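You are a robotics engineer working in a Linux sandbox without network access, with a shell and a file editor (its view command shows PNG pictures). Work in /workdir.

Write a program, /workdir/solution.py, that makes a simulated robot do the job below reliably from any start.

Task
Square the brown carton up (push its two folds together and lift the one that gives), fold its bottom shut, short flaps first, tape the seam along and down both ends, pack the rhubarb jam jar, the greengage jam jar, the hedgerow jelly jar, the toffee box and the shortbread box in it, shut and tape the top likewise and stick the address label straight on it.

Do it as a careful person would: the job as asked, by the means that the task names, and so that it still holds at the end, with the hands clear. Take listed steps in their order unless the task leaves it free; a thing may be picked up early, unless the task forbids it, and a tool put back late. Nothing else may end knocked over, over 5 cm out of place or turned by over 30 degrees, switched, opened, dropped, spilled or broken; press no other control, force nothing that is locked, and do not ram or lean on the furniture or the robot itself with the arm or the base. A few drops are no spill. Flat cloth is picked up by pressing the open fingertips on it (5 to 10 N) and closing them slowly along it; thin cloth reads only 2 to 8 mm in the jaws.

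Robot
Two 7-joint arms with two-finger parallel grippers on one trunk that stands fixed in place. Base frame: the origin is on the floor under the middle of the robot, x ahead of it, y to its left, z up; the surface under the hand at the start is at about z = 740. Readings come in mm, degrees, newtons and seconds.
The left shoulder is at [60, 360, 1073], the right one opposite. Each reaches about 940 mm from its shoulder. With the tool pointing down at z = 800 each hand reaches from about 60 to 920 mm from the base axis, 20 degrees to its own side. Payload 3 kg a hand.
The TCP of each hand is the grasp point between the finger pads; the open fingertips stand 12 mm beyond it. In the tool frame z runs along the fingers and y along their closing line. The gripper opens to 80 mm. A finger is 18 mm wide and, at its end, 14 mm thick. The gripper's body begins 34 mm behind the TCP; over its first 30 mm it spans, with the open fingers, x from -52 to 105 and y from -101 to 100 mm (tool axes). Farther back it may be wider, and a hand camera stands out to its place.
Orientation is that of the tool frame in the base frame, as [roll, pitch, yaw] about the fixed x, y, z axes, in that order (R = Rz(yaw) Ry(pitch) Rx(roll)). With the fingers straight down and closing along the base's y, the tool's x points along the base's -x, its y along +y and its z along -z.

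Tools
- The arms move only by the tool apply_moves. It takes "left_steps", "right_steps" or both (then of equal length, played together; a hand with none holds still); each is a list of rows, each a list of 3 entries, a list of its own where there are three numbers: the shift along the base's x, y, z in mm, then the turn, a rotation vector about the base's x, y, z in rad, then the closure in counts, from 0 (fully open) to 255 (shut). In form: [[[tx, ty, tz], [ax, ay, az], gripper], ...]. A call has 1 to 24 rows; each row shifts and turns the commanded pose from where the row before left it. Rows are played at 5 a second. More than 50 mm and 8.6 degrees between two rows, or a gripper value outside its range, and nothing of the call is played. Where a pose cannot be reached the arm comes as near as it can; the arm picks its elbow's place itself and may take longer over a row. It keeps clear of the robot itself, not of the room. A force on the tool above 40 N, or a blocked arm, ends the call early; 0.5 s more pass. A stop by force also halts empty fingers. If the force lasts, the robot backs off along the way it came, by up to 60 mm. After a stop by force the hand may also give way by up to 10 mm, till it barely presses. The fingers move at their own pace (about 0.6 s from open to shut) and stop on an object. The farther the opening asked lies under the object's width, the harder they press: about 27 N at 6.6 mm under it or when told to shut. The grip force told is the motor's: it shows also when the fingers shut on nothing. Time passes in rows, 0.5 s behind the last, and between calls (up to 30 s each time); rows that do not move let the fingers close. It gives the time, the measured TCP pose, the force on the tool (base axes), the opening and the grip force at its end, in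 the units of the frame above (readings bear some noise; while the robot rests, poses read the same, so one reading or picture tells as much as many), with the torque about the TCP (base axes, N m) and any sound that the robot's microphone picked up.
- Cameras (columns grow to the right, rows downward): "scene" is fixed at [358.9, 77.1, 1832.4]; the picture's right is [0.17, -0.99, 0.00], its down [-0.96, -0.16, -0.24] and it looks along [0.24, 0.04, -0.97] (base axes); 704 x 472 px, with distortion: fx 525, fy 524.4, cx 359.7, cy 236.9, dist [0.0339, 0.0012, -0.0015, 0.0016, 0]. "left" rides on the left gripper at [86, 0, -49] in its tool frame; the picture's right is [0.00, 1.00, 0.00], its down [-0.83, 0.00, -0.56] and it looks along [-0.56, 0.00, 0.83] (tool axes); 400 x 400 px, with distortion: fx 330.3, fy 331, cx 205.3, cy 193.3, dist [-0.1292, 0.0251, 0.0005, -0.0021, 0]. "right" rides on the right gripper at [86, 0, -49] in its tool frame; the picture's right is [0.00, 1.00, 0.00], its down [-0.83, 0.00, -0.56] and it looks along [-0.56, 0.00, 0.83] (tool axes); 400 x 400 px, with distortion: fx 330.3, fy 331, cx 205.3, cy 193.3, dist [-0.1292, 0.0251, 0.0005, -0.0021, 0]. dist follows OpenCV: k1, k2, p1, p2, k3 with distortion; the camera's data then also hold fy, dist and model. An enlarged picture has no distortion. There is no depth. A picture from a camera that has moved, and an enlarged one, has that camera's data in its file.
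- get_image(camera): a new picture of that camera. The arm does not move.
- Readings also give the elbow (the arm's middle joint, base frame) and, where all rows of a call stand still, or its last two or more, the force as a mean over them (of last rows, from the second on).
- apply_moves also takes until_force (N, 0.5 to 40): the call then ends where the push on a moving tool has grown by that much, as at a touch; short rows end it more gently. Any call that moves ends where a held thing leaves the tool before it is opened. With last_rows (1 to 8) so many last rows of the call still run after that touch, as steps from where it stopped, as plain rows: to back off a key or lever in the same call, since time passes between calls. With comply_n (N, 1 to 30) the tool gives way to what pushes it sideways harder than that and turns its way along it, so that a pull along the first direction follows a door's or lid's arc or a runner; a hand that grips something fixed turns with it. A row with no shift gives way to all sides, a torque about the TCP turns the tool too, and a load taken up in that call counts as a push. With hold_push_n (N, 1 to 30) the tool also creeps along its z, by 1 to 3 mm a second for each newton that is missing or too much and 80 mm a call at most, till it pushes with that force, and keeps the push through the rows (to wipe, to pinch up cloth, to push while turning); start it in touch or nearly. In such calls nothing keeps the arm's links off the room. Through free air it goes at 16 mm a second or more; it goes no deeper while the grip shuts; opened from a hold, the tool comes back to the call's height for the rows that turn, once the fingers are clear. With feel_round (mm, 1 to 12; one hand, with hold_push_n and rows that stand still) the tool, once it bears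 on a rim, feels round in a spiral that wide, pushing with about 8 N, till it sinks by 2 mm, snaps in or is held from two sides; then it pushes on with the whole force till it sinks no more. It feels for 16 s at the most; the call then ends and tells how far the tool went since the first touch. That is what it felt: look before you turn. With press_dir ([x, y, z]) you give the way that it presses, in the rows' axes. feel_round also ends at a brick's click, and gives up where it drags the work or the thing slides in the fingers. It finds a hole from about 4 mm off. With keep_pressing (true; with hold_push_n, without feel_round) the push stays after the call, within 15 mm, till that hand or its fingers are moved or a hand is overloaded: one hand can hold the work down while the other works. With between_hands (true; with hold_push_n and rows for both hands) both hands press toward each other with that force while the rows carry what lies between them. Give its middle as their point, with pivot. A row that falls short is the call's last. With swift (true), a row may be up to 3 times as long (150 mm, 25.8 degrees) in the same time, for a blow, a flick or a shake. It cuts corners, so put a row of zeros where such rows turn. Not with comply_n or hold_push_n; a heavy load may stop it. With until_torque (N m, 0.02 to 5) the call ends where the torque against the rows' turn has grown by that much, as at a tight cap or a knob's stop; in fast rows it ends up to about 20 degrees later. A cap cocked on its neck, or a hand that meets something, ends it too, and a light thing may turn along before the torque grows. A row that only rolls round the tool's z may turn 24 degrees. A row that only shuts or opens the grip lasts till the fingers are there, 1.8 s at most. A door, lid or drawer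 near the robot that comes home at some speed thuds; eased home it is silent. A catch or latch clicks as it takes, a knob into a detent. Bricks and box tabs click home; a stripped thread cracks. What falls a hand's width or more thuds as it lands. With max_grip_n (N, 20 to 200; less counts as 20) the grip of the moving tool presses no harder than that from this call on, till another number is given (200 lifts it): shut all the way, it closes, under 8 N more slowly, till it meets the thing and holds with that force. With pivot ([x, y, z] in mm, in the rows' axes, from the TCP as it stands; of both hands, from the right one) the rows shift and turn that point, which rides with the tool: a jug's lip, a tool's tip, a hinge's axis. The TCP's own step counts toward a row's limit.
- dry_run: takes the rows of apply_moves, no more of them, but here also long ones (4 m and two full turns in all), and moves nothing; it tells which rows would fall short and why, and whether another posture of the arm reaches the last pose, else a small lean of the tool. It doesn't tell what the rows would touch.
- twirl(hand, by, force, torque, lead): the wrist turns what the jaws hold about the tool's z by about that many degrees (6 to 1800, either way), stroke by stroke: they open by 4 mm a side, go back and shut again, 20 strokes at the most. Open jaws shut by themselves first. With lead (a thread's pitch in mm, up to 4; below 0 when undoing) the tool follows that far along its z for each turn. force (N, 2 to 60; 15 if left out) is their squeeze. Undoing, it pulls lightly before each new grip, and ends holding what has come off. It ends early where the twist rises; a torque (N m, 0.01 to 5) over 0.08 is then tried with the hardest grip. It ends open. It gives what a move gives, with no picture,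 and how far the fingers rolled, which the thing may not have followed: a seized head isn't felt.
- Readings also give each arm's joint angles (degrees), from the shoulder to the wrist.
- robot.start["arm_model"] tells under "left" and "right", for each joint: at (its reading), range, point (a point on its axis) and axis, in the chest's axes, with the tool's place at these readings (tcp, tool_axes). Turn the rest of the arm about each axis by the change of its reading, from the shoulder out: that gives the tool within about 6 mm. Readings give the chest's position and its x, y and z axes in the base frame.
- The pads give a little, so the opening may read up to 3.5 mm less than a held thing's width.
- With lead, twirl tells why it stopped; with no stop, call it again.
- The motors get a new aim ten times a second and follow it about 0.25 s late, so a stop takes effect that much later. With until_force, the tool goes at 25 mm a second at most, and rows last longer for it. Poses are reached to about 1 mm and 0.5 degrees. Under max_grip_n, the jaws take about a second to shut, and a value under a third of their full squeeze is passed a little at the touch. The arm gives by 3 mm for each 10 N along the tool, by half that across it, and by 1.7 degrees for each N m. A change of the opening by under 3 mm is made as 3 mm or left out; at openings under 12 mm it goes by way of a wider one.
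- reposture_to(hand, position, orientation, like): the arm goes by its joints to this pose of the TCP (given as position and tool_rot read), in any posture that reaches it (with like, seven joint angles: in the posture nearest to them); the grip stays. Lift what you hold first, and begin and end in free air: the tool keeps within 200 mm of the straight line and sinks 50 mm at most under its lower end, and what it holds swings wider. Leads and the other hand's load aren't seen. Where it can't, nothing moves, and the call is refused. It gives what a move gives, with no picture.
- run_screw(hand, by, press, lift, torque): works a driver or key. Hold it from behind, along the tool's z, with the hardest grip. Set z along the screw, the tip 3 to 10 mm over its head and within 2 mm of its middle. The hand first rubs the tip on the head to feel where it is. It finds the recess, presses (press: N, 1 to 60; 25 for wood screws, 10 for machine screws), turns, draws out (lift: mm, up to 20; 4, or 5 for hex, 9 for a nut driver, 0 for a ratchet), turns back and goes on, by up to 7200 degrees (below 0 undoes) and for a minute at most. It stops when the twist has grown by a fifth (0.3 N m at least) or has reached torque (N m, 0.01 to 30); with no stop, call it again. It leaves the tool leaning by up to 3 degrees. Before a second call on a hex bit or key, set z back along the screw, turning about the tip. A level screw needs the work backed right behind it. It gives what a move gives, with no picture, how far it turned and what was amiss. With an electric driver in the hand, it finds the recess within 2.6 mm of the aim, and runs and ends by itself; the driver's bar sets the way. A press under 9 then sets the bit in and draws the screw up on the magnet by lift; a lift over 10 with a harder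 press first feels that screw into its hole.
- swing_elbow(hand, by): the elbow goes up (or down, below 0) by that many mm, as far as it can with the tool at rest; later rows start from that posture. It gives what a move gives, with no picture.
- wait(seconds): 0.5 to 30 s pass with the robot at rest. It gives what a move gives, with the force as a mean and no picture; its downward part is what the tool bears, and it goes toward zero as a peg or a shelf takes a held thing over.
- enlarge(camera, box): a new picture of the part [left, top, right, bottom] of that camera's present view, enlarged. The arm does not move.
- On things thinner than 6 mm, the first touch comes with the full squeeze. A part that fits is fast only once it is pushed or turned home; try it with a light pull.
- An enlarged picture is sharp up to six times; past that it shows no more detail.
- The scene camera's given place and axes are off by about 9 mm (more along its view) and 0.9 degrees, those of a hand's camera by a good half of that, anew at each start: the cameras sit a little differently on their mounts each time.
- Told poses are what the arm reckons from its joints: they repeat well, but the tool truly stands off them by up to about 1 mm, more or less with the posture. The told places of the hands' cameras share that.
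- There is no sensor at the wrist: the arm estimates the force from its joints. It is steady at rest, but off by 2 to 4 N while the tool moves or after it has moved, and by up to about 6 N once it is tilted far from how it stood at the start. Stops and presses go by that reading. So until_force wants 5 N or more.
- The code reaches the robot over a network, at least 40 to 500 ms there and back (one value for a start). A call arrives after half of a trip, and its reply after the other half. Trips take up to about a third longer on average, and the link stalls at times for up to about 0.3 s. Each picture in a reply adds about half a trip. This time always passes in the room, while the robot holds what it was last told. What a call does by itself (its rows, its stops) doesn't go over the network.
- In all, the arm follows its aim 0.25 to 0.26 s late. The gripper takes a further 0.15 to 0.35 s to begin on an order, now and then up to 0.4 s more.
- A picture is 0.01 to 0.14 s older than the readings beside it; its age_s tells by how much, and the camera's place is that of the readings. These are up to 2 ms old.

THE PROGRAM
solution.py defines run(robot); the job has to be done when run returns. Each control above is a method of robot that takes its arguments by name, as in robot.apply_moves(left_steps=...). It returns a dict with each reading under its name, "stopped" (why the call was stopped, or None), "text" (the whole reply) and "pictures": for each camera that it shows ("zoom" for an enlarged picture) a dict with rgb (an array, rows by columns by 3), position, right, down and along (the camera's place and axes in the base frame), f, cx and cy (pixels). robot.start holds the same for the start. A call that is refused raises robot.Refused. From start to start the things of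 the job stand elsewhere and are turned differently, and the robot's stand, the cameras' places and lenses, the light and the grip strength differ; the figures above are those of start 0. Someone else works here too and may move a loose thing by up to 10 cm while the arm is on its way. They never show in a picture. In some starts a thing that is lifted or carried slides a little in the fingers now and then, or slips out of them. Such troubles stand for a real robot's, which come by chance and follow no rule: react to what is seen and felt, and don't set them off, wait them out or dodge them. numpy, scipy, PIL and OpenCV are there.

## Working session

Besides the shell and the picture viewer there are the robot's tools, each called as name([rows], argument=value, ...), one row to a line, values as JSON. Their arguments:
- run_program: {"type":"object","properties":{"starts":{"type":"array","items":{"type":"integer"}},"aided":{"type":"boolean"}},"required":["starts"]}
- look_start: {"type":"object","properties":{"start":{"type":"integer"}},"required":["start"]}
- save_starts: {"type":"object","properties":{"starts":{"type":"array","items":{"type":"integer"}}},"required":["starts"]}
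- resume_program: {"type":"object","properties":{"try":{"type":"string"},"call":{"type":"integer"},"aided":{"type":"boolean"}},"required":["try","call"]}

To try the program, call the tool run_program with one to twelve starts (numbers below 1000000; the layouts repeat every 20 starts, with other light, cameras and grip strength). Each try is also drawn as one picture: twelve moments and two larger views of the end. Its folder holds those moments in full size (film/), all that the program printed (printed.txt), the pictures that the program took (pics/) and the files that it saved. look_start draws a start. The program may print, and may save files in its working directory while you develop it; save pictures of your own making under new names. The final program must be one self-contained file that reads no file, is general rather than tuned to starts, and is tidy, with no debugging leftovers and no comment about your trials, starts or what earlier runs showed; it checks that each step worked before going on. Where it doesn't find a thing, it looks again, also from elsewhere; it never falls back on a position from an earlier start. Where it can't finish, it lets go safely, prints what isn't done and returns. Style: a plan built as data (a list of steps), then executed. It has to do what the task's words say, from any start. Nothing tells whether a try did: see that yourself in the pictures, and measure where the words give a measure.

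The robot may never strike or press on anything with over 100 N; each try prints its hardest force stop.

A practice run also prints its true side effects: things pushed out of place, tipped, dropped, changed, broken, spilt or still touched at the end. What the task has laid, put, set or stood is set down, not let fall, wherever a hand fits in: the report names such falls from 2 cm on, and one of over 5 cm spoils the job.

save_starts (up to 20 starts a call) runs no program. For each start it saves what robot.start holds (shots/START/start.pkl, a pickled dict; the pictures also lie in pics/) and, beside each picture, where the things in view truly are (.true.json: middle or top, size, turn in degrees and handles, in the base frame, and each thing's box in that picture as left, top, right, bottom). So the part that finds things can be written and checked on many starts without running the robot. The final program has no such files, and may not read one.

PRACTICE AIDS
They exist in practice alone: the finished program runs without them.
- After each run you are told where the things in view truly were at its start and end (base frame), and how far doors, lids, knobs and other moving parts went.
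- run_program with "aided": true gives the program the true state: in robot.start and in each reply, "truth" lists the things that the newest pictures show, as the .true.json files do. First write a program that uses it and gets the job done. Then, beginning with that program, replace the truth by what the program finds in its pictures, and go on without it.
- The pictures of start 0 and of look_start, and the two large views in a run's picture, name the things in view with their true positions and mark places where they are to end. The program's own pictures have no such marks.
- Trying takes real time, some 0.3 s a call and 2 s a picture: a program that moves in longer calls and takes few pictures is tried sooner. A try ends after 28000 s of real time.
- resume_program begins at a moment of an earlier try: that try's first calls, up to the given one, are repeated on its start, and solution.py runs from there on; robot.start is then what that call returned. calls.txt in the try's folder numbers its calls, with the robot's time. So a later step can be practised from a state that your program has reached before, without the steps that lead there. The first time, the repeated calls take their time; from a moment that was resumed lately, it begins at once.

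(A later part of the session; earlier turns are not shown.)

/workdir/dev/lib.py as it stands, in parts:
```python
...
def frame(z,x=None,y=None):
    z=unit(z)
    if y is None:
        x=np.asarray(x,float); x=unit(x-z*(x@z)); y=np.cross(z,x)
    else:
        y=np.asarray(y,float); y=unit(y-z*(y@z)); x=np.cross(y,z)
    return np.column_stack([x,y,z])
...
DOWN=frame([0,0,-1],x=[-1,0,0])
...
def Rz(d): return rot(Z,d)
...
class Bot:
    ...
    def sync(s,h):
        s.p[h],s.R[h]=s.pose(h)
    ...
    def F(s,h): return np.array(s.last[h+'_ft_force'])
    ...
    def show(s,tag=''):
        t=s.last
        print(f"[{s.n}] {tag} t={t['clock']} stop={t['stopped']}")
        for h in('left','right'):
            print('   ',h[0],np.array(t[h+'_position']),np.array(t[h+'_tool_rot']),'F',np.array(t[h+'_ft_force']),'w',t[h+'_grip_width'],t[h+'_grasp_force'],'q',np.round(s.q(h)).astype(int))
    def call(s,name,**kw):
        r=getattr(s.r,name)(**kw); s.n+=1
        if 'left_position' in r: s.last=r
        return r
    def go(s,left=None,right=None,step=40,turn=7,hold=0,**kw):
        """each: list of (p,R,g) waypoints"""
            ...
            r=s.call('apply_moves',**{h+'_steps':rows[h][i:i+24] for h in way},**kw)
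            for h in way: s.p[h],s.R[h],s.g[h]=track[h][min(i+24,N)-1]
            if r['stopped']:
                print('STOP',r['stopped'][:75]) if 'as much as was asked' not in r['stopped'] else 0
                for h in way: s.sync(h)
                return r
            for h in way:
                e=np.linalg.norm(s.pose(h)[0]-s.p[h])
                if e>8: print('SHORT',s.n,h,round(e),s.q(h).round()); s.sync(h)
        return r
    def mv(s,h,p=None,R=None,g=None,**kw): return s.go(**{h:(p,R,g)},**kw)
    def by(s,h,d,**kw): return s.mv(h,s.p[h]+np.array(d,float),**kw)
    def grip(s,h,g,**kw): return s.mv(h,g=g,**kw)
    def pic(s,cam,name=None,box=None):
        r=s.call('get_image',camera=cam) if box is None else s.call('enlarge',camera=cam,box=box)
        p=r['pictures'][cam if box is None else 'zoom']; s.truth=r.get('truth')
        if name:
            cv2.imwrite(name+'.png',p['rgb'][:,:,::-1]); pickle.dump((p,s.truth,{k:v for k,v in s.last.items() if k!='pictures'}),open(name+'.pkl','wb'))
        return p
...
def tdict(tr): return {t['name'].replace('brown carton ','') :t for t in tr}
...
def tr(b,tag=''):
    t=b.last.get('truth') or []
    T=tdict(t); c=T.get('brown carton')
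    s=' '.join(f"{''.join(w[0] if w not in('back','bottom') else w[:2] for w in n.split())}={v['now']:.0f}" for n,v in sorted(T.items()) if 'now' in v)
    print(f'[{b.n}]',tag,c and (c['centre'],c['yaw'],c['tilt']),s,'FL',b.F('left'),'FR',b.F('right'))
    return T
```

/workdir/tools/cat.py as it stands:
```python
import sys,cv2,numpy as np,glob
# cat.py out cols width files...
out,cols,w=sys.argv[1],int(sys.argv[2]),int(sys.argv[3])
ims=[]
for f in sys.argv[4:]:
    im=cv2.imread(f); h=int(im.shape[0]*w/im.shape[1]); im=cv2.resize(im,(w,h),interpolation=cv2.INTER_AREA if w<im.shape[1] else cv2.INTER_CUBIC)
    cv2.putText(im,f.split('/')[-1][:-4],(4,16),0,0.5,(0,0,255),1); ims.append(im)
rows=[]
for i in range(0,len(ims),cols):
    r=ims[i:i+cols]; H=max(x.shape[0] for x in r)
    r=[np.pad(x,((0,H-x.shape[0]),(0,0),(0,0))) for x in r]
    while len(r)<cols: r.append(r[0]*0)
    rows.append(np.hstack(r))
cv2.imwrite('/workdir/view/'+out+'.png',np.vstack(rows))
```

run_program(starts=[9])

```text
start 9: the program ran to its end; ended at 86 s after 52 calls; force stops 1, the hardest at 40 N; side effects: none; picture: runs/008_start9/film.png
truly, at the start (base frame, mm): brown carton middle [412.0, 74.0, 742.0], turned -88.0 degrees; rhubarb jam jar middle [531.0, 343.0, 771.0], turned -114.0 degrees; brown carton inside top [368.0, 72.0, 823.0], turned -88.0 degrees; greengage jam jar middle [411.0, 378.0, 771.0], turned 88.0 degrees; hedgerow jelly jar middle [639.0, 234.0, 771.0], turned -23.0 degrees; toffee box middle [395.0, 269.0, 770.0], turned 79.0 degrees; shortbread box middle [663.0, 75.0, 767.0], turned 177.0 degrees; address label middle [558.0, -474.0, 815.0], turned -89.0 degrees; red tape gun middle [593.0, -257.0, 769.0], turned -13.0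 degrees; brown carton back top flap middle [509.0, -83.0, 751.0], turned to 0.0 degrees (shut 90.0, open 0.0); brown carton left top flap middle [498.0, 112.0, 748.0], turned to 0.0 degrees (shut 90.0, open 0.0); brown carton back wall middle [418.0, -86.0, 751.0], turned to 178.0 degrees (shut 90.0, open 0.0); brown carton left wall middle [411.0, 109.0, 748.0], turned to 2.0 degrees (shut 90.0, open 0.0); brown carton front top flap middle [503.0, 77.0, 742.0], turned to 0.0 degrees (shut 90.0, open 0.0); brown carton left bottom flap middle [323.0, 106.0, 748.0], turned to 0.0 degrees (shut 90.0, open 0.0); carton leaflet middle [883.0, 21.0, 873.0], turned -91.0 degrees
truly, at the end (base frame, mm): brown carton middle [419.0, 77.0, 742.0], turned -87.0 degrees; rhubarb jam jar middle [531.0, 343.0, 771.0], turned -114.0 degrees; brown carton inside top [374.0, 75.0, 824.0], turned -87.0 degrees; greengage jam jar middle [411.0, 378.0, 771.0], turned 88.0 degrees; hedgerow jelly jar middle [639.0, 234.0, 771.0], turned -23.0 degrees; toffee box middle [395.0, 269.0, 770.0], turned 79.0 degrees; shortbread box middle [663.0, 75.0, 767.0], turned 177.0 degrees; address label middle [558.0, -474.0, 815.0], turned -89.0 degrees; carton leaflet middle [883.0, 21.0, 873.0], turned -91.0 degrees; red tape gun middle [593.0, -257.0, 769.0], turned -13.0 degrees; brown carton back top flap middle [518.0, -78.0, 751.0], turned to -0.2 degrees (shut 90.0, open 0.0); brown carton front top flap middle [510.0, 82.0, 743.0], turned to 1.2 degrees (shut 90.0, open 0.0); brown carton left top flap middle [504.0, 117.0, 749.0], turned to -1.0 degrees (shut 90.0, open 0.0); brown carton back wall middle [427.0, -83.0, 751.0], turned to 178.0 degrees (shut 90.0, open 0.0); brown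 carton left wall middle [417.0, 112.0, 748.0], turned to 2.0 degrees (shut 90.0, open 0.0); brown carton back bottom flap middle [336.0, -87.0, 751.0], turned to 0.0 degrees (shut 90.0, open 0.0)
truly, parts that move: brown carton back top flap turns from 90 (shut) to 0 (open) degrees: 0 at the start, -0.8 to 0.4 on the way, -0.2 at the end; brown carton left top flap turns from 90 (shut) to 0 (open) degrees: 0 at the start, -1.1 to 0 on the way, -1 at the end; brown carton back wall turns from 90 (shut) to 0 (open) degrees: 178 at the start, 178 to 178 on the way, 178 at the end; brown carton left wall turns from 90 (shut) to 0 (open) degrees: 2 at the start, 2 to 2 on the way, 2 at the end; brown carton front top flap turns from 90 (shut) to 0 (open) degrees: 0 at the start, 0 to 1.3 on the way, 1.2 at the end; brown carton left bottom flap turns from 90 (shut) to 0 (open) degrees: 0 at the start, 0 to 0 on the way, 0 at the end; brown carton back bottom flap turns from 90 (shut) to 0 (open) degrees: 0 at the start, 0 to 0 on the way, 0 at the end
STOP stopped in row 8 (right hand): the arm was blocked (forearm on something ou
STOP stopped in row 1 (right hand): the arm was blocked (forearm on something ou
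STOP stopped in row 2 (right hand): the arm was blocked (forearm on something ou
STOP stopped in row 2 (right hand): the force on the tool passed its limit at 40
STOP stopped in row 2 (right hand): the arm was blocked (forearm on something ou
STOP stopped in row 2 (right hand): the arm was blocked (forearm on something ou
('0', np.float64(12.0), 'stopped in row 4 (right hand): the force on the tool changed', [20.0, 52.0, 4.0, 88.0, -5.0, 40.0, 26.0])
('cam-down20', np.float64(14.3), 'stopped in row 11 (right hand): the force on the tool change', [30.0, 49.0, -8.0, 102.0, -15.0, 12.0, 41.0])
('cam-down30', np.float64(14.9), 'stopped in row 11 (right hand): the force on the tool change', [41.0, 52.0, -20.0, 106.0, -18.0, -1.0, 51.0])
('cam-down40', np.float64(23.1), 'stopped in row 10 (right hand): the force on the tool change', [55.0, 58.0, -35.0, 108.0, -15.0, -13.0, 58.0])
('cam-down55', np.float64(50.8), 'stopped in row 6 (right hand): the force on the tool changed', [72.0, 70.0, -50.0, 113.0, 2.0, -26.0, 62.0])
('cam-up20', np.float64(14.3), 'stopped in row 6 (right hand): the force on the tool changed', [18.0, 51.0, 4.0, 96.0, -34.0, 17.0, -129.0])
('cam-up35', np.float64(15.1), 'stopped in row 6 (right hand): the force on the tool changed', [40.0, 55.0, -24.0, 98.0, -51.0, -3.0, -98.0])
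('cam-up45', np.float64(15.0), 'stopped in row 6 (right hand): the force on the tool changed', [62.0, 70.0, -52.0, 99.0, -47.0, -19.0, -77.0])
('cam-up55', np.float64(16.3), 'stopped in row 6 (right hand): the force on the tool changed', [74.0, 86.0, -66.0, 102.0, -30.0, -26.0, -73.0])
('cam-up65', np.float64(60.1), 'stopped in row 8 (right hand): the arm was blocked (forearm ', [81.0, 91.0, -67.0, 109.0, -3.0, -28.0, -90.0])
('cam-up75', np.float64(97.2), 'stopped in row 2 (right hand): the arm was blocked (forearm ', [85.0, 97.0, -69.0, 111.0, 15.0, -28.0, -98.0])
('cam-up85', np.float64(140.4), 'stopped in row 2 (right hand): the arm was blocked (forearm ', [86.0, 98.0, -70.0, 111.0, 29.0, -30.0, -110.0])
```

```bash
cd /workdir; cat > dev/kin.py <<'E'
import numpy as np, pickle
from scipy.spatial.transform import Rotation as Rot
M=pickle.load(open('/workdir/shots/0/start.pkl','rb'))['arm_model']
CH=np.array([0,0,1073.])
def rv(a,t):
    K=np.array([[0,-a[2],a[1]],[a[2],0,-a[0]],[-a[1],a[0],0]]); return np.eye(3)+np.sin(t)*K+(1-np.cos(t))*K@K
class Kin:
    def __init__(s,h):
        m=M[h]; s.at=np.array(m['at']); s.rng=np.array(m['range']); s.pt=np.array(m['point'])+CH
        s.ax=np.array(m['axis']); s.ax/=np.linalg.norm(s.ax,axis=1)[:,None]; s.tcp=np.array(m['tcp'])+CH; s.R0=Rot.from_matrix(np.array(m['tool_axes']).T).as_matrix(); s.h=h
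    def fk(s,q):
        R=np.eye(3); t=np.zeros(3); P=[];A=[]
        for i in range(7):
            P.append(R@s.pt[i]+t); A.append(R@s.ax[i])
            Q=rv(s.ax[i],np.radians(q[i]-s.at[i])); t=t+R@(s.pt[i]-Q@s.pt[i]); R=R@Q
        return R@s.tcp+t,R@s.R0,np.array(P),np.array(A)
    def jac(s,q):
        p,R,P,A=s.fk(q); return p,R,np.vstack([np.cross(A,p-P).T/300,A.T])
    def ik(s,p,R,q,it=60,null=0.0,pref=None,margin=3):
        q=np.array(q,float); lo,hi=s.rng[:,0]+margin,s.rng[:,1]-margin
        for _ in range(it):
            p0,R0,J=s.jac(q); e=np.r_[(p-p0)/300,Rot.from_matrix(R@R0.T).as_rotvec()]
            n=np.linalg.norm(e)
            if n<1e-4 and not null: break
            if n>.4: e*=.4/n
            Jp=J.T@np.linalg.inv(J@J.T+1e-4*np.eye(6)); dq=Jp@e
            if null:
                u=(2*q-lo-hi)/(hi-lo); g=-u**5 if pref is None else np.radians(pref-q)
                dq+=null*(np.eye(7)-Jp@J)@g
            q=np.clip(q+np.degrees(dq),lo,hi)
        p0,R0,_,_=s.fk(q)
        return q,np.linalg.norm(p-p0)+np.degrees(Rot.from_matrix(R@R0.T).magnitude())
    def margin(s,q): return np.min(np.minimum(q-s.rng[:,0],s.rng[:,1]-q))
K={h:Kin(h) for h in M}
if __name__=='__main__':
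    np.set_printoptions(precision=1,suppress=True)
    for h in K:
        print(h,*K[h].fk([0,0,0,90,0,90,0]),sep='\n')
E
python3 dev/kin.py | head -24
cat >> dev/lib.py <<'E'
def G(w): return int(np.clip(round((80-w)/80*255),0,255))
GOODS=['rhubarb jam jar','greengage jam jar','hedgerow jelly jar','toffee box','shortbread box']
def wrap(a,m=180): return (a+m/2)%m-m/2
def move_good(b,t,xy,yaw_to=0):
    c=np.array(t['centre']); z=t['foot_top_z'][1]-17
    y0=0 if 'jar' in t['name'] else wrap(t['yaw'])
    R=Rz(y0)@DOWN
    b.go(left=[(np.r_[b.p['left'][:2],max(b.p['left'][2],860)],None,0),(np.r_[c[:2],860],R,0),(np.r_[c[:2],z],R,0)])
    b.grip('left',255)
    R=Rz(yaw_to)@DOWN
    b.go(left=[(np.r_[c[:2],z+75],),(np.r_[xy,z+75],R),(np.r_[xy,z+12],R),(np.r_[xy,z+.5],R)])
    b.grip('left',0); b.mv('left',np.r_[xy,860])
def truth(b):
    b.pic('scene'); return tdict(b.truth)
E
cat > solution.py <<'E'
import sys; sys.path.insert(0,'/workdir/dev')
from lib import *
def run(robot):
    b=Bot(robot); T=tdict(robot.start['truth'])
    for n,xy in zip(['shortbread box','toffee box','greengage jam jar','rhubarb jam jar','hedgerow jelly jar'],[(815,400),(725,410),(650,420),(440,420),(510,420)]):
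        move_good(b,T[n],xy)
    b.mv('left',[400,450,1000],DOWN)
    c=np.array(T['brown carton']['centre']); yaw=T['brown carton']['yaw']+90
    m=c+Rz(yaw)@[0,-80,0]
    b.mv('right',np.r_[m[:2],790],Rz(yaw)@DOWN); b.mv('right',np.r_[m[:2],766]); 
    b.grip('right',0,hold=4,hold_push_n=10); tr(b); b.show()
    b.sync('right')
    b.mv('right',[600,10,b.p['right'][2]],DOWN,step=10,turn=3,hold_push_n=10); tr(b); b.show(); b.sync('right')
    b.by('right',[0,0,100]); tr(b)
E
```

```text
left
[ 614.5  360.  1264.6]
[[-1.  0.  0.]
 [ 0.  1. -0.]
 [-0. -0. -1.]]
[[  60.   360.  1073. ]
 [  60.   360.  1073. ]
 [  60.   360.  1389. ]
 [ 142.5  360.  1389. ]
 [ 526.5  360.  1471.5]
 [ 526.5  360.  1471.5]
 [ 614.5  359.9 1364.6]]
[[ 0.  0. -1.]
 [ 0.  1.  0.]
 [ 0.  0. -1.]
 [ 0.  1. -0.]
 [-1.  0. -0.]
 [ 0.  1.  0.]
 [-0.  0.  1.]]
right
[ 614.5 -360.  1264.6]
[[-1. -0.  0.]
 [-0.  1.  0.]
 [-0.  0. -1.]]
```

run_program(starts=[3], aided=true)

```text
start 3: the program ran to its end; ended at 54 s after 31 calls; force stops 0; side effects: none; picture: runs/009_start3/film.png
truly, at the start (base frame, mm): brown carton middle [604.0, 57.0, 742.0], turned -76.0 degrees; rhubarb jam jar middle [482.0, 299.0, 771.0], turned -50.0 degrees; brown carton inside top [560.0, 46.0, 823.0], turned -76.0 degrees; greengage jam jar middle [597.0, 236.0, 771.0], turned 162.0 degrees; hedgerow jelly jar middle [454.0, 211.0, 771.0], turned 11.0 degrees; toffee box middle [644.0, 324.0, 770.0], turned 15.0 degrees; shortbread box middle [739.0, 379.0, 767.0], turned -131.0 degrees; address label middle [685.0, -470.0, 815.0], turned -90.0 degrees; brown carton back bottom flap middle [554.0, -120.0, 751.0], turned to 0.0 degrees (shut 90.0, open 0.0); brown carton back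 wall middle [642.0, -98.0, 751.0], turned to 178.0 degrees (shut 90.0, open 0.0); brown carton left top flap middle [680.0, 112.0, 748.0], turned to 0.0 degrees (shut 90.0, open 0.0); brown carton left wall middle [595.0, 91.0, 748.0], turned to 2.0 degrees (shut 90.0, open 0.0); red tape gun middle [615.0, -311.0, 769.0], turned -1.0 degrees; brown carton front bottom flap middle [515.0, 35.0, 742.0], turned to 0.0 degrees (shut 90.0, open 0.0); brown carton left bottom flap middle [510.0, 70.0, 748.0], turned to 0.0 degrees (shut 90.0, open 0.0); brown carton front top flap middle [692.0, 79.0, 742.0], turned to 0.0 degrees (shut 90.0, open 0.0)
truly, at the end (base frame, mm): brown carton middle [598.0, 88.0, 742.0], turned -86.0 degrees; rhubarb jam jar middle [440.0, 419.0, 771.0], turned -50.0 degrees; brown carton inside top [554.0, 85.0, 823.0], turned -86.0 degrees; greengage jam jar middle [650.0, 420.0, 771.0], turned 162.0 degrees; hedgerow jelly jar middle [510.0, 420.0, 771.0], turned 11.0 degrees; toffee box middle [725.0, 410.0, 770.0], turned 0.0 degrees; shortbread box middle [816.0, 400.0, 767.0], turned 180.0 degrees; address label middle [685.0, -470.0, 815.0], turned -90.0 degrees; brown carton back wall middle [609.0, -72.0, 751.0], turned to 178.0 degrees (shut 90.0, open 0.0); brown carton left wall middle [596.0, 123.0, 748.0], turned to 2.0 degrees (shut 90.0, open 0.0); brown carton back bottom flap middle [518.0, -78.0, 751.0], turned to 0.0 degrees (shut 90.0, open 0.0); brown carton back top flap middle [700.0, -65.0, 751.0], turned to 0.0 degrees (shut 90.0, open 0.0); brown carton front bottom flap middle [507.0, 82.0, 742.0], turned to 0.1 degrees (shut 90.0, open 0.0); brown carton front top flap middle [689.0, 94.0, 742.0], turned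 to 0.0 degrees (shut 90.0, open 0.0); brown carton left bottom flap middle [508.0, 117.0, 748.0], turned to 0.0 degrees (shut 90.0, open 0.0); brown carton left top flap middle [683.0, 129.0, 748.0], turned to 0.0 degrees (shut 90.0, open 0.0)
truly, parts that move: brown carton back bottom flap turns from 90 (shut) to 0 (open) degrees: 0 at the start, 0 to 0 on the way, 0 at the end; brown carton back wall turns from 90 (shut) to 0 (open) degrees: 178 at the start, 178 to 178 on the way, 178 at the end; brown carton left top flap turns from 90 (shut) to 0 (open) degrees: 0 at the start, 0 to 0 on the way, 0 at the end; brown carton left wall turns from 90 (shut) to 0 (open) degrees: 2 at the start, 2 to 2 on the way, 2 at the end; brown carton front bottom flap turns from 90 (shut) to 0 (open) degrees: 0 at the start, 0 to 0.1 on the way, 0.1 at the end; brown carton left bottom flap turns from 90 (shut) to 0 (open) degrees: 0 at the start, 0 to 0 on the way, 0 at the end; brown carton front top flap turns from 90 (shut) to 0 (open) degrees: 0 at the start, 0 to 0 on the way, 0 at the end; brown carton back top flap turns from 90 (shut) to 0 (open) degrees: 0 at the start, 0 to 0 on the way, 0 at the end
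[29]  ([604.0, 57.0, 742.0], -76.0, 0) babof=0 batf=0 baw=178 fbof=0 ftf=0 lbof=0 ltf=0 lw=2 FL [ 0.9 -0.8  0.4] FR [-1.9 -1.3  9.4]
[29]  t=50.9 stop=None
    l [399.6 449.5 999.9] [-180.    0.  180.] F [ 0.9 -0.8  0.4] w 80.1 0.0 q [-16 -30   1 159   1  50 -15]
    r [623.9 -21.2 764.6] [-179.9    0.1 -166.3] F [-1.9 -1.3  9.4] w 79.8 0.0 q [ 24  45   8 100 -10  35  23]
[30]  ([598.0, 88.0, 742.0], -86.0, 0) babof=0 batf=0 baw=178 fbof=0 ftf=0 lbof=0 ltf=0 lw=2 FL [ 0.8 -0.8  0.2] FR [ 2.3 -1.3 10.7]
[30]  t=52.4 stop=None
    l [399.7 449.5 999.9] [-180.    0.  180.] F [ 0.8 -0.8  0.2] w 80.1 0.0 q [-16 -30   1 159   1  50 -15]
    r [602.    9.7 764.5] [-179.9    0.2 -179.7] F [ 2.3 -1.3 10.7] w 80.1 0.0 q [ 29  45   5 100  -7  35  38]
[31]  ([598.0, 88.0, 742.0], -86.0, 0) babof=0 batf=0 baw=178 fbof=0 ftf=0 lbof=0 ltf=0 lw=2 FL [ 1.2 -0.5 -0.1] FR [-0.9  0.9  0.1]
```

```bash
cd /workdir; cat > solution.py <<'E'
import sys; sys.path.insert(0,'/workdir/dev')
from lib import *
def run(robot):
    b=Bot(robot); b.grip('right',0); T=tr(b)
    c=np.array(T['brown carton']['centre']); c[2]=740; Q=Rz(T['brown carton']['yaw']+90)
    W=lambda x,y,z: c+Q@np.array([x,y,z],float)
    a=np.radians(55)
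    RL=Q@frame([0,-np.sin(a),-np.cos(a)],x=[0,0,1]); RR=Q@frame([0,0,-1],x=[0,-1,0])
    g=G(55)
    b.go(left=(W(0,160,180),RL,g),right=(W(0,-295,160),RR,g))
    b.go(left=(W(0,135,60),RL,g),right=(W(0,-295,60),RR,g))
    b.go(left=(W(0,135,19),RL,g),right=(W(0,-295,14),RR,g)); tr(b); b.show()
    b.mv('right',W(0,-255,14),until_force=6,step=8); tr(b); b.show()
    print((b.p['right']-c)@Q)
    p0=b.p['right'].copy()
    b.by('right',Q@[0,2,0]); tr(b)
    p0=b.p['right'].copy()
    for th in (4,8,14,20,30,45,60,75,90):
        t=np.radians(th)
        b.mv('right',p0+Q@[0,160*(1-np.cos(t)),160*np.sin(t)],step=10); tr(b,th)
    b.pic('scene','s1')
    b.by('right',Q@[0,-40,0],step=10); tr(b)
    b.call('wait',seconds=5); tr(b)
    b.pic('scene','s2')
E
```

```text
(no output)
```

resume_program(try="009_start3", call=31, aided=true)

```text
start 3: the program ran to its end; ended at 82 s after 19 calls; force stops 1, the hardest at 46 N; side effects: none; picture: runs/010_start3/film.png
truly, at the start (base frame, mm): brown carton middle [604.0, 57.0, 742.0], turned -76.0 degrees; rhubarb jam jar middle [482.0, 299.0, 771.0], turned -50.0 degrees; brown carton inside top [560.0, 46.0, 823.0], turned -76.0 degrees; greengage jam jar middle [597.0, 236.0, 771.0], turned 162.0 degrees; hedgerow jelly jar middle [454.0, 211.0, 771.0], turned 11.0 degrees; toffee box middle [644.0, 324.0, 770.0], turned 15.0 degrees; shortbread box middle [739.0, 379.0, 767.0], turned -131.0 degrees; address label middle [685.0, -470.0, 815.0], turned -90.0 degrees; brown carton back bottom flap middle [554.0, -120.0, 751.0], turned to 0.0 degrees (shut 90.0, open 0.0); brown carton back wall middle [642.0, -98.0, 751.0], turned to 178.0 degrees (shut 90.0, open 0.0); brown carton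 left top flap middle [680.0, 112.0, 748.0], turned to 0.0 degrees (shut 90.0, open 0.0); brown carton left wall middle [595.0, 91.0, 748.0], turned to 2.0 degrees (shut 90.0, open 0.0); red tape gun middle [615.0, -311.0, 769.0], turned -1.0 degrees; brown carton front bottom flap middle [515.0, 35.0, 742.0], turned to 0.0 degrees (shut 90.0, open 0.0); brown carton left bottom flap middle [510.0, 70.0, 748.0], turned to 0.0 degrees (shut 90.0, open 0.0); brown carton front top flap middle [692.0, 79.0, 742.0], turned to 0.0 degrees (shut 90.0, open 0.0)
truly, at the end (base frame, mm): brown carton middle [599.0, 123.0, 742.0], turned -86.0 degrees; rhubarb jam jar middle [440.0, 419.0, 771.0], turned -50.0 degrees; brown carton inside top [555.0, 120.0, 823.0], turned -86.0 degrees; greengage jam jar middle [650.0, 420.0, 771.0], turned 162.0 degrees; hedgerow jelly jar middle [510.0, 420.0, 771.0], turned 11.0 degrees; toffee box middle [725.0, 410.0, 770.0], turned 0.0 degrees; shortbread box middle [816.0, 400.0, 767.0], turned 180.0 degrees; brown carton left wall middle [597.0, 158.0, 748.0], turned to 2.0 degrees (shut 90.0, open 0.0); brown carton left bottom flap middle [510.0, 152.0, 748.0], turned to 0.0 degrees (shut 90.0, open 0.0); brown carton left top flap middle [684.0, 164.0, 748.0], turned to 0.0 degrees (shut 90.0, open 0.0); brown carton front bottom flap middle [508.0, 117.0, 742.0], turned to 0.0 degrees (shut 90.0, open 0.0); brown carton front top flap middle [690.0, 129.0, 742.0], turned to -0.0 degrees (shut 90.0, open 0.0); brown carton back wall middle [610.0, -37.0, 751.0], turned to 178.0 degrees (shut 90.0, open 0.0); brown carton back bottom flap middle [519.0, -43.0, 751.0], turned to 0.3 degrees (shut 90.0, open 0.0); brown carton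 back top flap middle [701.0, -31.0, 751.0], turned to 0.3 degrees (shut 90.0, open 0.0); carton leaflet middle [931.0, 85.0, 873.0], turned -87.0 degrees
truly, parts that move: brown carton back bottom flap turns from 90 (shut) to 0 (open) degrees: 0 at the start, 0 to 0.3 on the way, 0.3 at the end; brown carton back wall turns from 90 (shut) to 0 (open) degrees: 178 at the start, 178 to 178 on the way, 178 at the end; brown carton left top flap turns from 90 (shut) to 0 (open) degrees: 0 at the start, 0 to 0 on the way, 0 at the end; brown carton left wall turns from 90 (shut) to 0 (open) degrees: 2 at the start, 2 to 2 on the way, 2 at the end; brown carton front bottom flap turns from 90 (shut) to 0 (open) degrees: 0 at the start, 0 to 0.1 on the way, 0 at the end; brown carton left bottom flap turns from 90 (shut) to 0 (open) degrees: 0 at the start, 0 to 0 on the way, 0 at the end; brown carton front top flap turns from 90 (shut) to 0 (open) degrees: 0 at the start, 0 to 0 on the way, -0 at the end; brown carton back top flap turns from 90 (shut) to 0 (open) degrees: 0 at the start, 0 to 0.3 on the way, 0.3 at the end
0.4 stop=None
    l [588.8 222.9 759.5] [179.7 -55.  -85.8] F [ 1.8 -3.1  1.1] w 55.1 0.0 q [ -8  39  10 120  76  51  28]
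    r [ 618.9 -206.   754.9] [179.9   0.1 -86.1] F [-1.   0.8  0.9] w 55.1 0.0 q [  0  38  14 118 -19  26 -66]
[5]  ([598.0, 106.0, 742.0], -86.0, 0) batf=0 baw=178 fbof=0 ftf=0 lbof=0 ltf=0 lw=2 FL [ 2.  -3.6  1.7] FR [-2.   0.6 -0.6]
[5]  t=62.7 stop=stopped in row 5 (right hand): the force on the tool changed by as much as was asked; the commanded pose now lies on the row's line, as far along as the tool got
    l [588.6 225.3 759.6] [179.5 -55.  -85.6] F [ 2.  -3.6  1.7] w 55.1 0.0 q [ -8  39  10 120  76  51  28]
    r [ 616.3 -177.2  754.7] [179.9   0.1 -86.1] F [-2.   0.6 -0.6] w 55.1 0.0 q [  3  39  14 116 -19  27 -63]
[  -0.2 -265.8   14.7]
[6]  ([598.0, 106.0, 742.0], -86.0, 0) batf=0 baw=178 fbof=0 ftf=0 lbof=0 ltf=0 lw=2 FL [ 2.1 -2.8  2. ] FR [-2.  -1.5  0.5]
[7] 4 ([598.0, 107.0, 745.0], -86.0, 1) batf=0 baw=178 fbof=0 ftf=0 lbof=0 ltf=0 lw=2 FL [ 1.8 -1.4  1.4] FR [ 0.8 -3.3 -0.4]
[8] 8 ([598.0, 107.0, 748.0], -86.0, 3) batf=0 baw=178 fbof=0 ftf=0 lbof=0 ltf=0 lw=2 FL [ 1.7 -1.   1.3] FR [-0.3 -3.2  0.1]
[9] 14 ([598.0, 108.0, 753.0], -86.0, 6) batf=0 baw=178 fbof=0 ftf=0 lbof=0 ltf=0 lw=2 FL [1.3 0.5 1. ] FR [-1.3 -5.6  0.1]
[10] 20 ([598.0, 110.0, 758.0], -86.0, 8) batf=0 baw=178 fbof=0 ftf=0 lbof=0 ltf=0 lw=2 FL [1.2 2.8 1.2] FR [-0.7 -8.5 -0.8]
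[11] 30 ([598.0, 115.0, 765.0], -86.0, 12) babof=0 batf=0 baw=178 fbof=0 ftf=0 lbof=0 ltf=0 lw=2 FL [1.3 8.5 0.2] FR [  0.7 -15.7   3.7]
SHORT 12 right 15 [  2.  26.  20. 116. -14.  40. -63.]
[12] 45 ([598.0, 125.0, 776.0], -86.0, 17) babof=0 batf=0 baw=178 fbof=0 ftf=0 lbof=0 ltf=0 lw=2 FL [ 0.3 22.7 -0.5] FR [  3.  -30.1   9.7]
STOP stopped in row 3 (right hand): the force on the tool passed its limit at 46
[13] 60 ([599.0, 123.0, 742.0], -86.0, 0) babof=0 batf=0 baw=178 fbof=-0 ftf=-0 lbof=0 ltf=0 lw=2 FL [ 1.9 -3.5  1. ] FR [-0.7 -1.1  0.7]
[14] 75 ([599.0, 123.0, 742.0], -86.0, 0) babof=0 batf=0 baw=178 fbof=0 ftf=-0 lbof=0 ltf=0 lw=2 FL [ 1.6 -3.4  1.3] FR [-1.3 -0.5 -0.2]
[15] 90 ([599.0, 123.0, 742.0], -86.0, 0) babof=0 batf=0 baw=178 fbof=0 ftf=-0 lbof=0 ltf=0 lw=2 FL [ 1.6 -3.4  1.5] FR [-0.9  0.2 -0.5]
[17]  ([599.0, 123.0, 742.0], -86.0, 0) babof=0 batf=0 baw=178 fbof=0 ftf=-0 lbof=0 ltf=0 lw=2 FL [ 1.7 -3.4  1.5] FR [-1.1 -1.2  0.2]
[18]  ([599.0, 123.0, 742.0], -86.0, 0) babof=0 batf=0 baw=178 fbof=0 ftf=-0 lbof=0 ltf=0 lw=2 FL [ 1.7 -3.4  1.5] FR [-1.2 -1.1  0.1]
```

```bash
cd /workdir/runs/$(ls /workdir/runs | tail -1); python3 ../../tools/cat.py a 2 600 s1.png s2.png
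```

```text
(no output)
```

```bash
cd /workdir; python3 - <<'E'
import re
s=open('/workdir/dev/lib.py').read()
s+='''
def tr(b,tag=''):
    t=b.last.get('truth') or []
    T=tdict(t); c=T.get('brown carton')
    ab={'back':'B','front':'F','left':'L','right':'R','bottom':'b','top':'t','flap':'','wall':'w'}
    s=' '.join(f"{''.join(ab.get(w,w) for w in n.split())}{v['now']:.0f}" for n,v in sorted(T.items()) if 'now' in v)
    f=lambda v:','.join(f'{x:.0f}' for x in v)
    print(f'[{b.n}]',tag,c and f"({f(c['centre'])} y{c['yaw']:.0f} t{c['tilt']})",s,'|',f(b.F('left')),'|',f(b.F('right')))
    return T
'''
open('/workdir/dev/lib.py','w').write(s)
E
cat > solution.py <<'E'
import sys; sys.path.insert(0,'/workdir/dev')
from lib import *
def run(robot):
    b=Bot(robot); b.grip('right',0); T=tr(b)
    c=np.array(T['brown carton']['centre']); c[2]=740; Q=Rz(T['brown carton']['yaw']+90)
    W=lambda x,y,z: c+Q@np.array([x,y,z],float)
    g=G(55)
    for aL,aR,zl,zr in ((0,0,1,1),(12,12,3.8,8.5)):
        a=np.radians(aL); RL=Q@frame([0,-np.sin(a),-np.cos(a)],x=[0,1,0]); tipL=RL@[-9,0,12]
        a=np.radians(aR); RR=Q@frame([0,np.sin(a),-np.cos(a)],x=[0,-1,0]); tipR=RR@[-9,0,12]
        b.go(left=(W(0,125,160)-tipL,RL,g),right=(W(0,-285,160)-tipR,RR,g))
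        b.go(left=(W(0,120,30)-tipL,RL,g),right=(W(0,-282,30)-tipR,RR,g))
        b.go(left=(W(0,120,zl)-tipL,RL,g),right=(W(0,-282,zr)-tipR,RR,g),hold=2); tr(b); b.show()
        for i in range(9):
            r=b.go(left=(b.p['left']+Q@[0,-3,0],),right=(b.p['right']+Q@[0,3,1.5*(i>2)],)); T=tr(b,i)
            if r['stopped'] or b.F('left')[1]>33: break
        b.pic('scene',f's{aL}')
        b.go(left=(b.p['left']+Q@[0,25,0],),right=(b.p['right']+Q@[0,-25,0],),step=5); tr(b)
        b.go(left=(b.p['left']+Q@[0,0,100],),right=(b.p['right']+Q@[0,0,100],)); T=tr(b)
        c=np.array(T['brown carton']['centre']); c[2]=740; Q=Rz(T['brown carton']['yaw']+90)
E
```

```text
(no output)
```

resume_program(try="009_start3", call=31, aided=true)

```text
start 3: the program ran to its end; ended at 82 s after 30 calls; force stops 1, the hardest at 40 N; side effects: none; picture: runs/011_start3/film.png
truly, at the start (base frame, mm): brown carton middle [604.0, 57.0, 742.0], turned -76.0 degrees; rhubarb jam jar middle [482.0, 299.0, 771.0], turned -50.0 degrees; brown carton inside top [560.0, 46.0, 823.0], turned -76.0 degrees; greengage jam jar middle [597.0, 236.0, 771.0], turned 162.0 degrees; hedgerow jelly jar middle [454.0, 211.0, 771.0], turned 11.0 degrees; toffee box middle [644.0, 324.0, 770.0], turned 15.0 degrees; shortbread box middle [739.0, 379.0, 767.0], turned -131.0 degrees; address label middle [685.0, -470.0, 815.0], turned -90.0 degrees; brown carton back bottom flap middle [554.0, -120.0, 751.0], turned to 0.0 degrees (shut 90.0, open 0.0); brown carton back wall middle [642.0, -98.0, 751.0], turned to 178.0 degrees (shut 90.0, open 0.0); brown carton left top flap middle [680.0, 112.0, 748.0], turned to 0.0 degrees (shut 90.0, open 0.0); brown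 carton left wall middle [595.0, 91.0, 748.0], turned to 2.0 degrees (shut 90.0, open 0.0); red tape gun middle [615.0, -311.0, 769.0], turned -1.0 degrees; brown carton front bottom flap middle [515.0, 35.0, 742.0], turned to 0.0 degrees (shut 90.0, open 0.0); brown carton left bottom flap middle [510.0, 70.0, 748.0], turned to 0.0 degrees (shut 90.0, open 0.0); brown carton front top flap middle [692.0, 79.0, 742.0], turned to 0.0 degrees (shut 90.0, open 0.0)
truly, at the end (base frame, mm): brown carton middle [598.0, 86.0, 742.0], turned -86.0 degrees; rhubarb jam jar middle [440.0, 419.0, 771.0], turned -50.0 degrees; brown carton inside top [554.0, 83.0, 823.0], turned -86.0 degrees; greengage jam jar middle [650.0, 420.0, 771.0], turned 162.0 degrees; hedgerow jelly jar middle [510.0, 420.0, 771.0], turned 11.0 degrees; toffee box middle [725.0, 410.0, 770.0], turned 0.0 degrees; shortbread box middle [816.0, 400.0, 767.0], turned 180.0 degrees; address label middle [685.0, -470.0, 815.0], turned -90.0 degrees; brown carton left wall middle [596.0, 122.0, 748.0], turned to 2.0 degrees (shut 90.0, open 0.0); red tape gun middle [615.0, -310.0, 769.0], turned -1.0 degrees; brown carton right wall middle [611.0, -108.0, 745.0], turned to 2.0 degrees (shut 90.0, open 0.0); brown carton left bottom flap middle [509.0, 116.0, 748.0], turned to 0.0 degrees (shut 90.0, open 0.0); brown carton left top flap middle [683.0, 127.0, 748.0], turned to 0.0 degrees (shut 90.0, open 0.0); brown carton back wall middle [609.0, -73.0, 751.0], turned to 178.0 degrees (shut 90.0, open 0.0); brown carton right bottom flap middle [524.0, -114.0, 745.0], turned to -0.0 degrees (shut 90.0, open 0.0); brown carton right top flap middle [699.0, -102.0, 745.0], turned to -0.0 degrees (shut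 90.0, open 0.0)
truly, parts that move: brown carton back bottom flap turns from 90 (shut) to 0 (open) degrees: 0 at the start, 0 to 0 on the way, 0 at the end; brown carton back wall turns from 90 (shut) to 0 (open) degrees: 178 at the start, 175.9 to 178 on the way, 178 at the end; brown carton left top flap turns from 90 (shut) to 0 (open) degrees: 0 at the start, 0 to 0 on the way, 0 at the end; brown carton left wall turns from 90 (shut) to 0 (open) degrees: 2 at the start, 2 to 4.2 on the way, 2 at the end; brown carton front bottom flap turns from 90 (shut) to 0 (open) degrees: 0 at the start, 0 to 0.1 on the way, 0.1 at the end; brown carton left bottom flap turns from 90 (shut) to 0 (open) degrees: 0 at the start, 0 to 0 on the way, 0 at the end; brown carton front top flap turns from 90 (shut) to 0 (open) degrees: 0 at the start, 0 to 0 on the way, 0 at the end; brown carton back top flap turns from 90 (shut) to 0 (open) degrees: 0 at the start, 0 to 0 on the way, 0 at the end
742 y-86 t0) Bb0 Bt0 Bw178 Fb0 Ft0 Lb0 Lt0 Lw2 | 1,-0,0 | -0,-0,1
[7] 2 (598,86,742 y-86 t0) Bb0 Bt0 Bw178 Fb0 Ft0 Lb0 Lt0 Lw2 | 1,3,1 | -1,-4,1
[8] 3 (599,86,742 y-86 t0) Bb0 Bt0 Bw178 Fb0 Ft0 Lb0 Lt0 Lw2 | -1,9,2 | 0,-9,-0
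SHORT 9 right 9 [  2.  38.  13. 117. -19.  27. -64.]
[9] 4 (599,86,742 y-86 t0) Bb0 Bt0 Bw178 Fb0 Ft0 Lb0 Lt0 Lw2 | -1,16,3 | 0,-15,-1
SHORT 10 left 10 [  9.  35.   6. 124. -11.  22. -62.]
[10] 5 (599,86,742 y-86 t0) Bb0 Bt0 Bw177 Fb0 Ft0 Lb0 Lt0 Lw3 | -2,21,4 | 1,-23,-0
[11] 6 (599,86,742 y-86 t0) Bb0 Bt0 Bw177 Fb0 Ft0 Lb0 Lt0 Lw4 | -2,28,4 | 2,-29,0
SHORT 12 right 9 [  2.  38.  13. 117. -19.  27. -64.]
[12] 7 (599,86,742 y-86 t0) Bb0 Bt0 Bw176 Fb0 Ft0 Lb0 Lt0 Lw4 | -2,34,5 | 1,-32,-0
SHORT 14 left 10 [  7.  34.   7. 125. -11.  21. -63.]
SHORT 14 right 17 [  1.  37.  14. 118. -19.  27. -66.]
[14]  (598,86,742 y-86 t0) Bb0 Bt0 Bw178 Fb0 Ft0 Lb0 Lt0 Lw2 Rb-0 | 1,-3,-1 | -1,1,0
[15]  (598,86,742 y-86 t0) Bb0 Bt0 Bw178 Fb0 Ft0 Lb0 Lt0 Lw2 Rb-0 | 1,-0,-1 | -1,-0,0
STOP stopped in row 3 (right hand): the force on the tool passed its limit at 40
[18]  (598,86,742 y-86 t0) Bb0 Bt0 Bw178 Fb0 Ft0 Lb0 Lt0 Lw2 Rb-0 | 2,-1,0 | -1,-0,0
[18]  t=72.3 stop=stopped in row 3 (right hand): the force on the tool passed its limit at 40 N (the readings are from after the stop); the commanded pose is now the measured one
    l [588.  217.1 761.4] [-179.9   11.9   94.1] F [ 1.7 -1.1  0. ] w 55.1 0.0 q [ -4  34  16 128   8  17 -84]
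    r [ 617.3 -206.4  765.3] [179.9  11.8 -86.3] F [-1.3 -0.2  0.4] w 55.1 0.0 q [ -9  38  22 120  -3  23 -83]
[19] 0 (598,86,742 y-86 t0) Bb0 Bt0 Bw178 Fb0 Ft0 Lb0 Lt0 Lw2 Rb-0 | 2,-0,-1 | -2,-1,1
[20] 1 (598,86,742 y-86 t0) Bb0 Bt0 Bw178 Fb0 Ft0 Lb0 Lt0 Lw2 Rb-0 | 2,0,-1 | -1,-1,3
[21] 2 (598,86,742 y-86 t0) Bb0 Bt0 Bw178 Fb0 Ft0 Lb0 Lt0 Lw2 Rb-0 | 2,1,-0 | -0,-1,1
[22] 3 (598,86,742 y-86 t0) Bb0 Bt0 Bw178 Fb0 Ft0 Lb0 Lt0 Lw2 Rb-0 | 2,0,-0 | -1,-0,2
[23] 4 (598,86,742 y-86 t0) Bb0 Bt0 Bw178 Fb0 Ft0 Lb0 Lt0 Lw2 Rb-0 | 2,0,-1 | -1,-1,2
[24] 5 (598,86,742 y-86 t0) Bb0 Bt0 Bw178 Fb0 Ft0 Lb0 Lt0 Lw2 Rb-0 | 1,-0,-1 | -0,0,1
[25] 6 (598,86,742 y-86 t0) Bb0 Bt0 Bw178 Fb0 Ft0 Lb0 Lt0 Lw2 Rb-0 | 1,-1,-0 | -2,1,1
[26] 7 (598,86,742 y-86 t0) Bb0 Bt0 Bw178 Fb0 Ft0 Lb0 Lt0 Lw2 Rb-0 | 2,-0,-1 | -2,1,0
[27] 8 (598,86,742 y-86 t0) Bb0 Bt0 Bw178 Fb0 Ft0 Lb0 Lt0 Lw2 Rb-0 | 2,0,-0 | -1,1,0
[29]  (598,86,742 y-86 t0) Bb0 Bt0 Bw178 Fb0 Ft0 Lb0 Lt0 Lw2 | 2,-2,-0 | -2,-0,1
[30]  (598,86,742 y-86 t0) Bb0 Bt0 Bw178 Fb0 Ft0 Lb0 Lt0 Lw2 | 0,-0,-1 | -2,-0,-0
```

```bash
cd /workdir; sed -i "s/if e>8: print('SHORT'/if e>22: print('SHORT'/" dev/lib.py; cat > solution.py <<'E'
import sys; sys.path.insert(0,'/workdir/dev')
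from lib import *
def run(robot):
    b=Bot(robot); b.grip('right',0); T=tr(b)
    c=np.array(T['brown carton']['centre']); c[2]=740; Q=Rz(T['brown carton']['yaw']+90)
    W=lambda x,y,z: c+Q@np.array([x,y,z],float)
    g=G(55)
    def L(y,z,a):
        a=np.radians(a); R=Q@frame([0,-np.sin(a),-np.cos(a)],x=[0,-1,1]); return W(0,y,z)-R@[9,0,12],R,g
    def Rr(y,z):
        R=Q@frame([0,0,-1],x=[0,-1,0]); return W(0,y,z)-R@[-9,0,12],R,g
    b.go(left=L(125,160,0),right=Rr(-285,160))
    b.go(left=[L(121,30,0),L(121,1,0)],right=[Rr(-282,30),Rr(-282,1)]); tr(b)
    yl,yr=121,-282
    for i in range(12):
        yl-=3; yr+=3
        b.go(left=L(yl,1,0),right=Rr(yr,1)); tr(b,i)
        if b.F('left')[1]-b.F('right')[1]>46: break
    dl=115-yl; dr=yr+275; print(dl,dr)
    for th in (4,6,9,14,20,30,45,60,75,90):
        t=np.radians(th); k=np.interp(th,[2,6,14,30],[1,1,.5,.2]); al=np.interp(th,[14,30,90],[0,15,60])
        b.go(left=L(115-dl*k+3.5*np.sin(t),1+18*np.sin(np.radians(al)),al),right=Rr(-115-160*np.cos(t)+dr*k-3.5*np.sin(t),160*np.sin(t)-4.6),step=10); tr(b,th)
    b.pic('scene','s1')
    b.by('right',Q@[0,-40,0],step=10); tr(b)
    b.call('wait',seconds=5); tr(b)
    b.pic('scene','s2')
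E
```

```text
(no output)
```

resume_program(try="009_start3", call=31, aided=true)

```text
start 3: the program ran to its end; ended at 83 s after 24 calls; force stops 0; side effects: parcel is still touched; parcel right is still touched; parcel left is still touched; picture: runs/012_start3/film.png
truly, at the start (base frame, mm): brown carton middle [604.0, 57.0, 742.0], turned -76.0 degrees; rhubarb jam jar middle [482.0, 299.0, 771.0], turned -50.0 degrees; brown carton inside top [560.0, 46.0, 823.0], turned -76.0 degrees; greengage jam jar middle [597.0, 236.0, 771.0], turned 162.0 degrees; hedgerow jelly jar middle [454.0, 211.0, 771.0], turned 11.0 degrees; toffee box middle [644.0, 324.0, 770.0], turned 15.0 degrees; shortbread box middle [739.0, 379.0, 767.0], turned -131.0 degrees; address label middle [685.0, -470.0, 815.0], turned -90.0 degrees; brown carton back bottom flap middle [554.0, -120.0, 751.0], turned to 0.0 degrees (shut 90.0, open 0.0); brown carton back wall middle [642.0, -98.0, 751.0], turned to 178.0 degrees (shut 90.0, open 0.0); brown carton left top flap middle [680.0, 112.0, 748.0], turned to 0.0 degrees (shut 90.0, open 0.0); brown carton left wall middle [595.0, 91.0, 748.0], turned to 2.0 degrees (shut 90.0, open 0.0); red tape gun middle [615.0, -311.0, 769.0], turned -1.0 degrees; brown carton front bottom flap middle [515.0, 35.0, 742.0], turned to 0.0 degrees (shut 90.0, open 0.0); brown carton left bottom flap middle [510.0, 70.0, 748.0], turned to 0.0 degrees (shut 90.0, open 0.0); brown carton front top flap middle [692.0, 79.0, 742.0], turned to 0.0 degrees (shut 90.0, open 0.0)
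truly, at the end (base frame, mm): brown carton middle [599.0, 90.0, 755.0], turned -86.0 degrees; rhubarb jam jar middle [440.0, 419.0, 771.0], turned -50.0 degrees; greengage jam jar middle [650.0, 420.0, 771.0], turned 162.0 degrees; hedgerow jelly jar middle [510.0, 420.0, 771.0], turned 11.0 degrees; toffee box middle [725.0, 410.0, 770.0], turned 0.0 degrees; shortbread box middle [816.0, 400.0, 767.0], turned 180.0 degrees; address label middle [685.0, -470.0, 815.0], turned -90.0 degrees; brown carton right wall middle [607.0, -47.0, 828.0], turned to 77.9 degrees (shut 90.0, open 0.0); brown carton left wall middle [593.0, 186.0, 840.0], turned to 77.9 degrees (shut 90.0, open 0.0); brown carton right top flap middle [694.0, -42.0, 828.0], turned to -0.0 degrees (shut 90.0, open 0.0); brown carton left bottom flap middle [505.0, 180.0, 840.0], turned to 0.0 degrees (shut 90.0, open 0.0); brown carton left top flap middle [680.0, 191.0, 840.0], turned to 0.0 degrees (shut 90.0, open 0.0); brown carton right bottom flap middle [520.0, -53.0, 828.0], turned to -0.0 degrees (shut 90.0, open 0.0); brown carton back wall middle [601.0, 49.0, 913.0], turned to 102.1 degrees (shut 90.0, open 0.0); brown carton back top flap middle [692.0, 54.0, 913.0], turned to 0.0 degrees (shut 90.0, open 0.0); brown carton back bottom flap middle [510.0, 43.0, 913.0], turned to 0.0 degrees (shut 90.0, open 0.0)
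truly, parts that move: brown carton back bottom flap turns from 90 (shut) to 0 (open) degrees: 0 at the start, 0 to 0 on the way, 0 at the end; brown carton back wall turns from 90 (shut) to 0 (open) degrees: 178 at the start, 85.8 to 178 on the way, 102.1 at the end; brown carton left top flap turns from 90 (shut) to 0 (open) degrees: 0 at the start, 0 to 0 on the way, 0 at the end; brown carton left wall turns from 90 (shut) to 0 (open) degrees: 2 at the start, 2 to 94.2 on the way, 77.9 at the end; brown carton front bottom flap turns from 90 (shut) to 0 (open) degrees: 0 at the start, 0 to 0.1 on the way, 0.1 at the end; brown carton left bottom flap turns from 90 (shut) to 0 (open) degrees: 0 at the start, 0 to 0 on the way, 0 at the end; brown carton front top flap turns from 90 (shut) to 0 (open) degrees: 0 at the start, 0 to 0.1 on the way, 0.1 at the end; brown carton back top flap turns from 90 (shut) to 0 (open) degrees: 0 at the start, 0 to 0 on the way, 0 at the end
[1]  (598,88,742 y-86 t0) Bb0 Bt0 Bw178 Fb0 Ft0 Lb0 Lt0 Lw2 | 1,-1,0 | -1,0,1
[3]  (598,88,742 y-86 t0) Bb0 Bt0 Bw178 Fb0 Ft0 Lb0 Lt0 Lw2 | 1,0,1 | -0,-1,0
[4] 0 (598,88,742 y-86 t0) Bb0 Bt0 Bw178 Fb0 Ft0 Lb0 Lt0 Lw2 | 0,1,0 | -1,1,0
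[5] 1 (598,88,742 y-86 t0) Bb0 Bt0 Bw178 Fb0 Ft0 Lb0 Lt0 Lw2 | 1,1,0 | -0,0,1
[6] 2 (598,87,742 y-86 t0) Bb0 Bt0 Bw178 Fb0 Ft0 Lb0 Lt0 Lw2 | 1,4,1 | -0,-2,2
[7] 3 (598,87,742 y-86 t0) Bb0 Bt0 Bw178 Fb0 Ft0 Lb0 Lt0 Lw2 | 1,10,2 | -0,-10,2
[8] 4 (599,87,742 y-86 t0) Bb0 Bt0 Bw178 Fb0 Ft0 Lb0 Lt0 Lw2 | -0,16,2 | 1,-14,2
[9] 5 (599,87,742 y-86 t0) Bb0 Bt0 Bw178 Fb0 Ft0 Lb0 Lt0 Lw2 | -0,21,2 | 1,-21,2
[10] 6 (599,87,742 y-86 t0) Bb0 Bt0 Bw178 Fb0 Ft0 Lb0 Lt0 Lw2 | -1,28,2 | 2,-27,2
15 14
[11] 4 (599,87,742 y-86 t0) Bb0 Bt0 Bw177 Fb0 Ft0 Lb0 Lt0 Lw3 | -1,29,3 | 1,-28,1
[12] 6 (599,87,742 y-86 t0) Bb0 Bt0 Bw174 Fb0 Ft0 Lb0 Lt0 Lw6 | -1,27,3 | 0,-28,1
[13] 9 (599,87,742 y-86 t0) Bb0 Bt0 Bw171 Fb0 Ft0 Lb0 Lt0 Lw9 | -0,23,3 | 1,-21,2
[14] 14 (599,87,742 y-86 t0) Bb0 Bt0 Bw166 Fb0 Ft0 Lb0 Lt0 Lw14 | 1,13,2 | 0,-13,1
[15] 20 (598,87,742 y-86 t0) Bb0 Bt0 Bw160 Fb0 Ft0 Lb0 Lt0 Lw20 | -0,7,2 | 1,-11,1
[16] 30 (598,89,745 y-86 t0) Bb0 Bt0 Bw151 Fb0 Ft0 Lb0 Lt0 Lw29 | 1,2,-1 | 1,-4,1
[17] 45 (598,88,745 y-86 t2) Bb0 Bt0 Bw134 Fb0 Ft0 Lb0 Lt0 Lw46 | 0,1,-1 | -0,-3,-1
[18] 60 (598,88,747 y-86 t3) Bb0 Bt0 Bw118 Fb0 Ft0 Lb0 Lt0 Lw62 | 1,-0,-2 | -1,-3,2
[19] 75 (599,89,748 y-86 t3) Bb0 Bt0 Bw102 Fb0 Ft0 Lb0 Lt0 Lw78 | 1,-2,-2 | 0,-3,3
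[20] 90 (598,90,752 y-87 t4) Bb0 Bt0 Bw86 Fb0 Ft0 Lb0 Lt0 Lw94 | 1,-3,15 | -1,-2,1
[22]  (599,90,755 y-86 t3) Bb0 Bt0 Bw102 Fb0 Lb0 Lt0 Lw78 Rb-0 Rw78 | 1,-3,15 | -1,0,1
[23]  (599,90,755 y-86 t3) Bb0 Bt0 Bw102 Fb0 Lb0 Lt0 Lw78 Rb-0 Rw78 | 1,-3,14 | -1,-0,1
```

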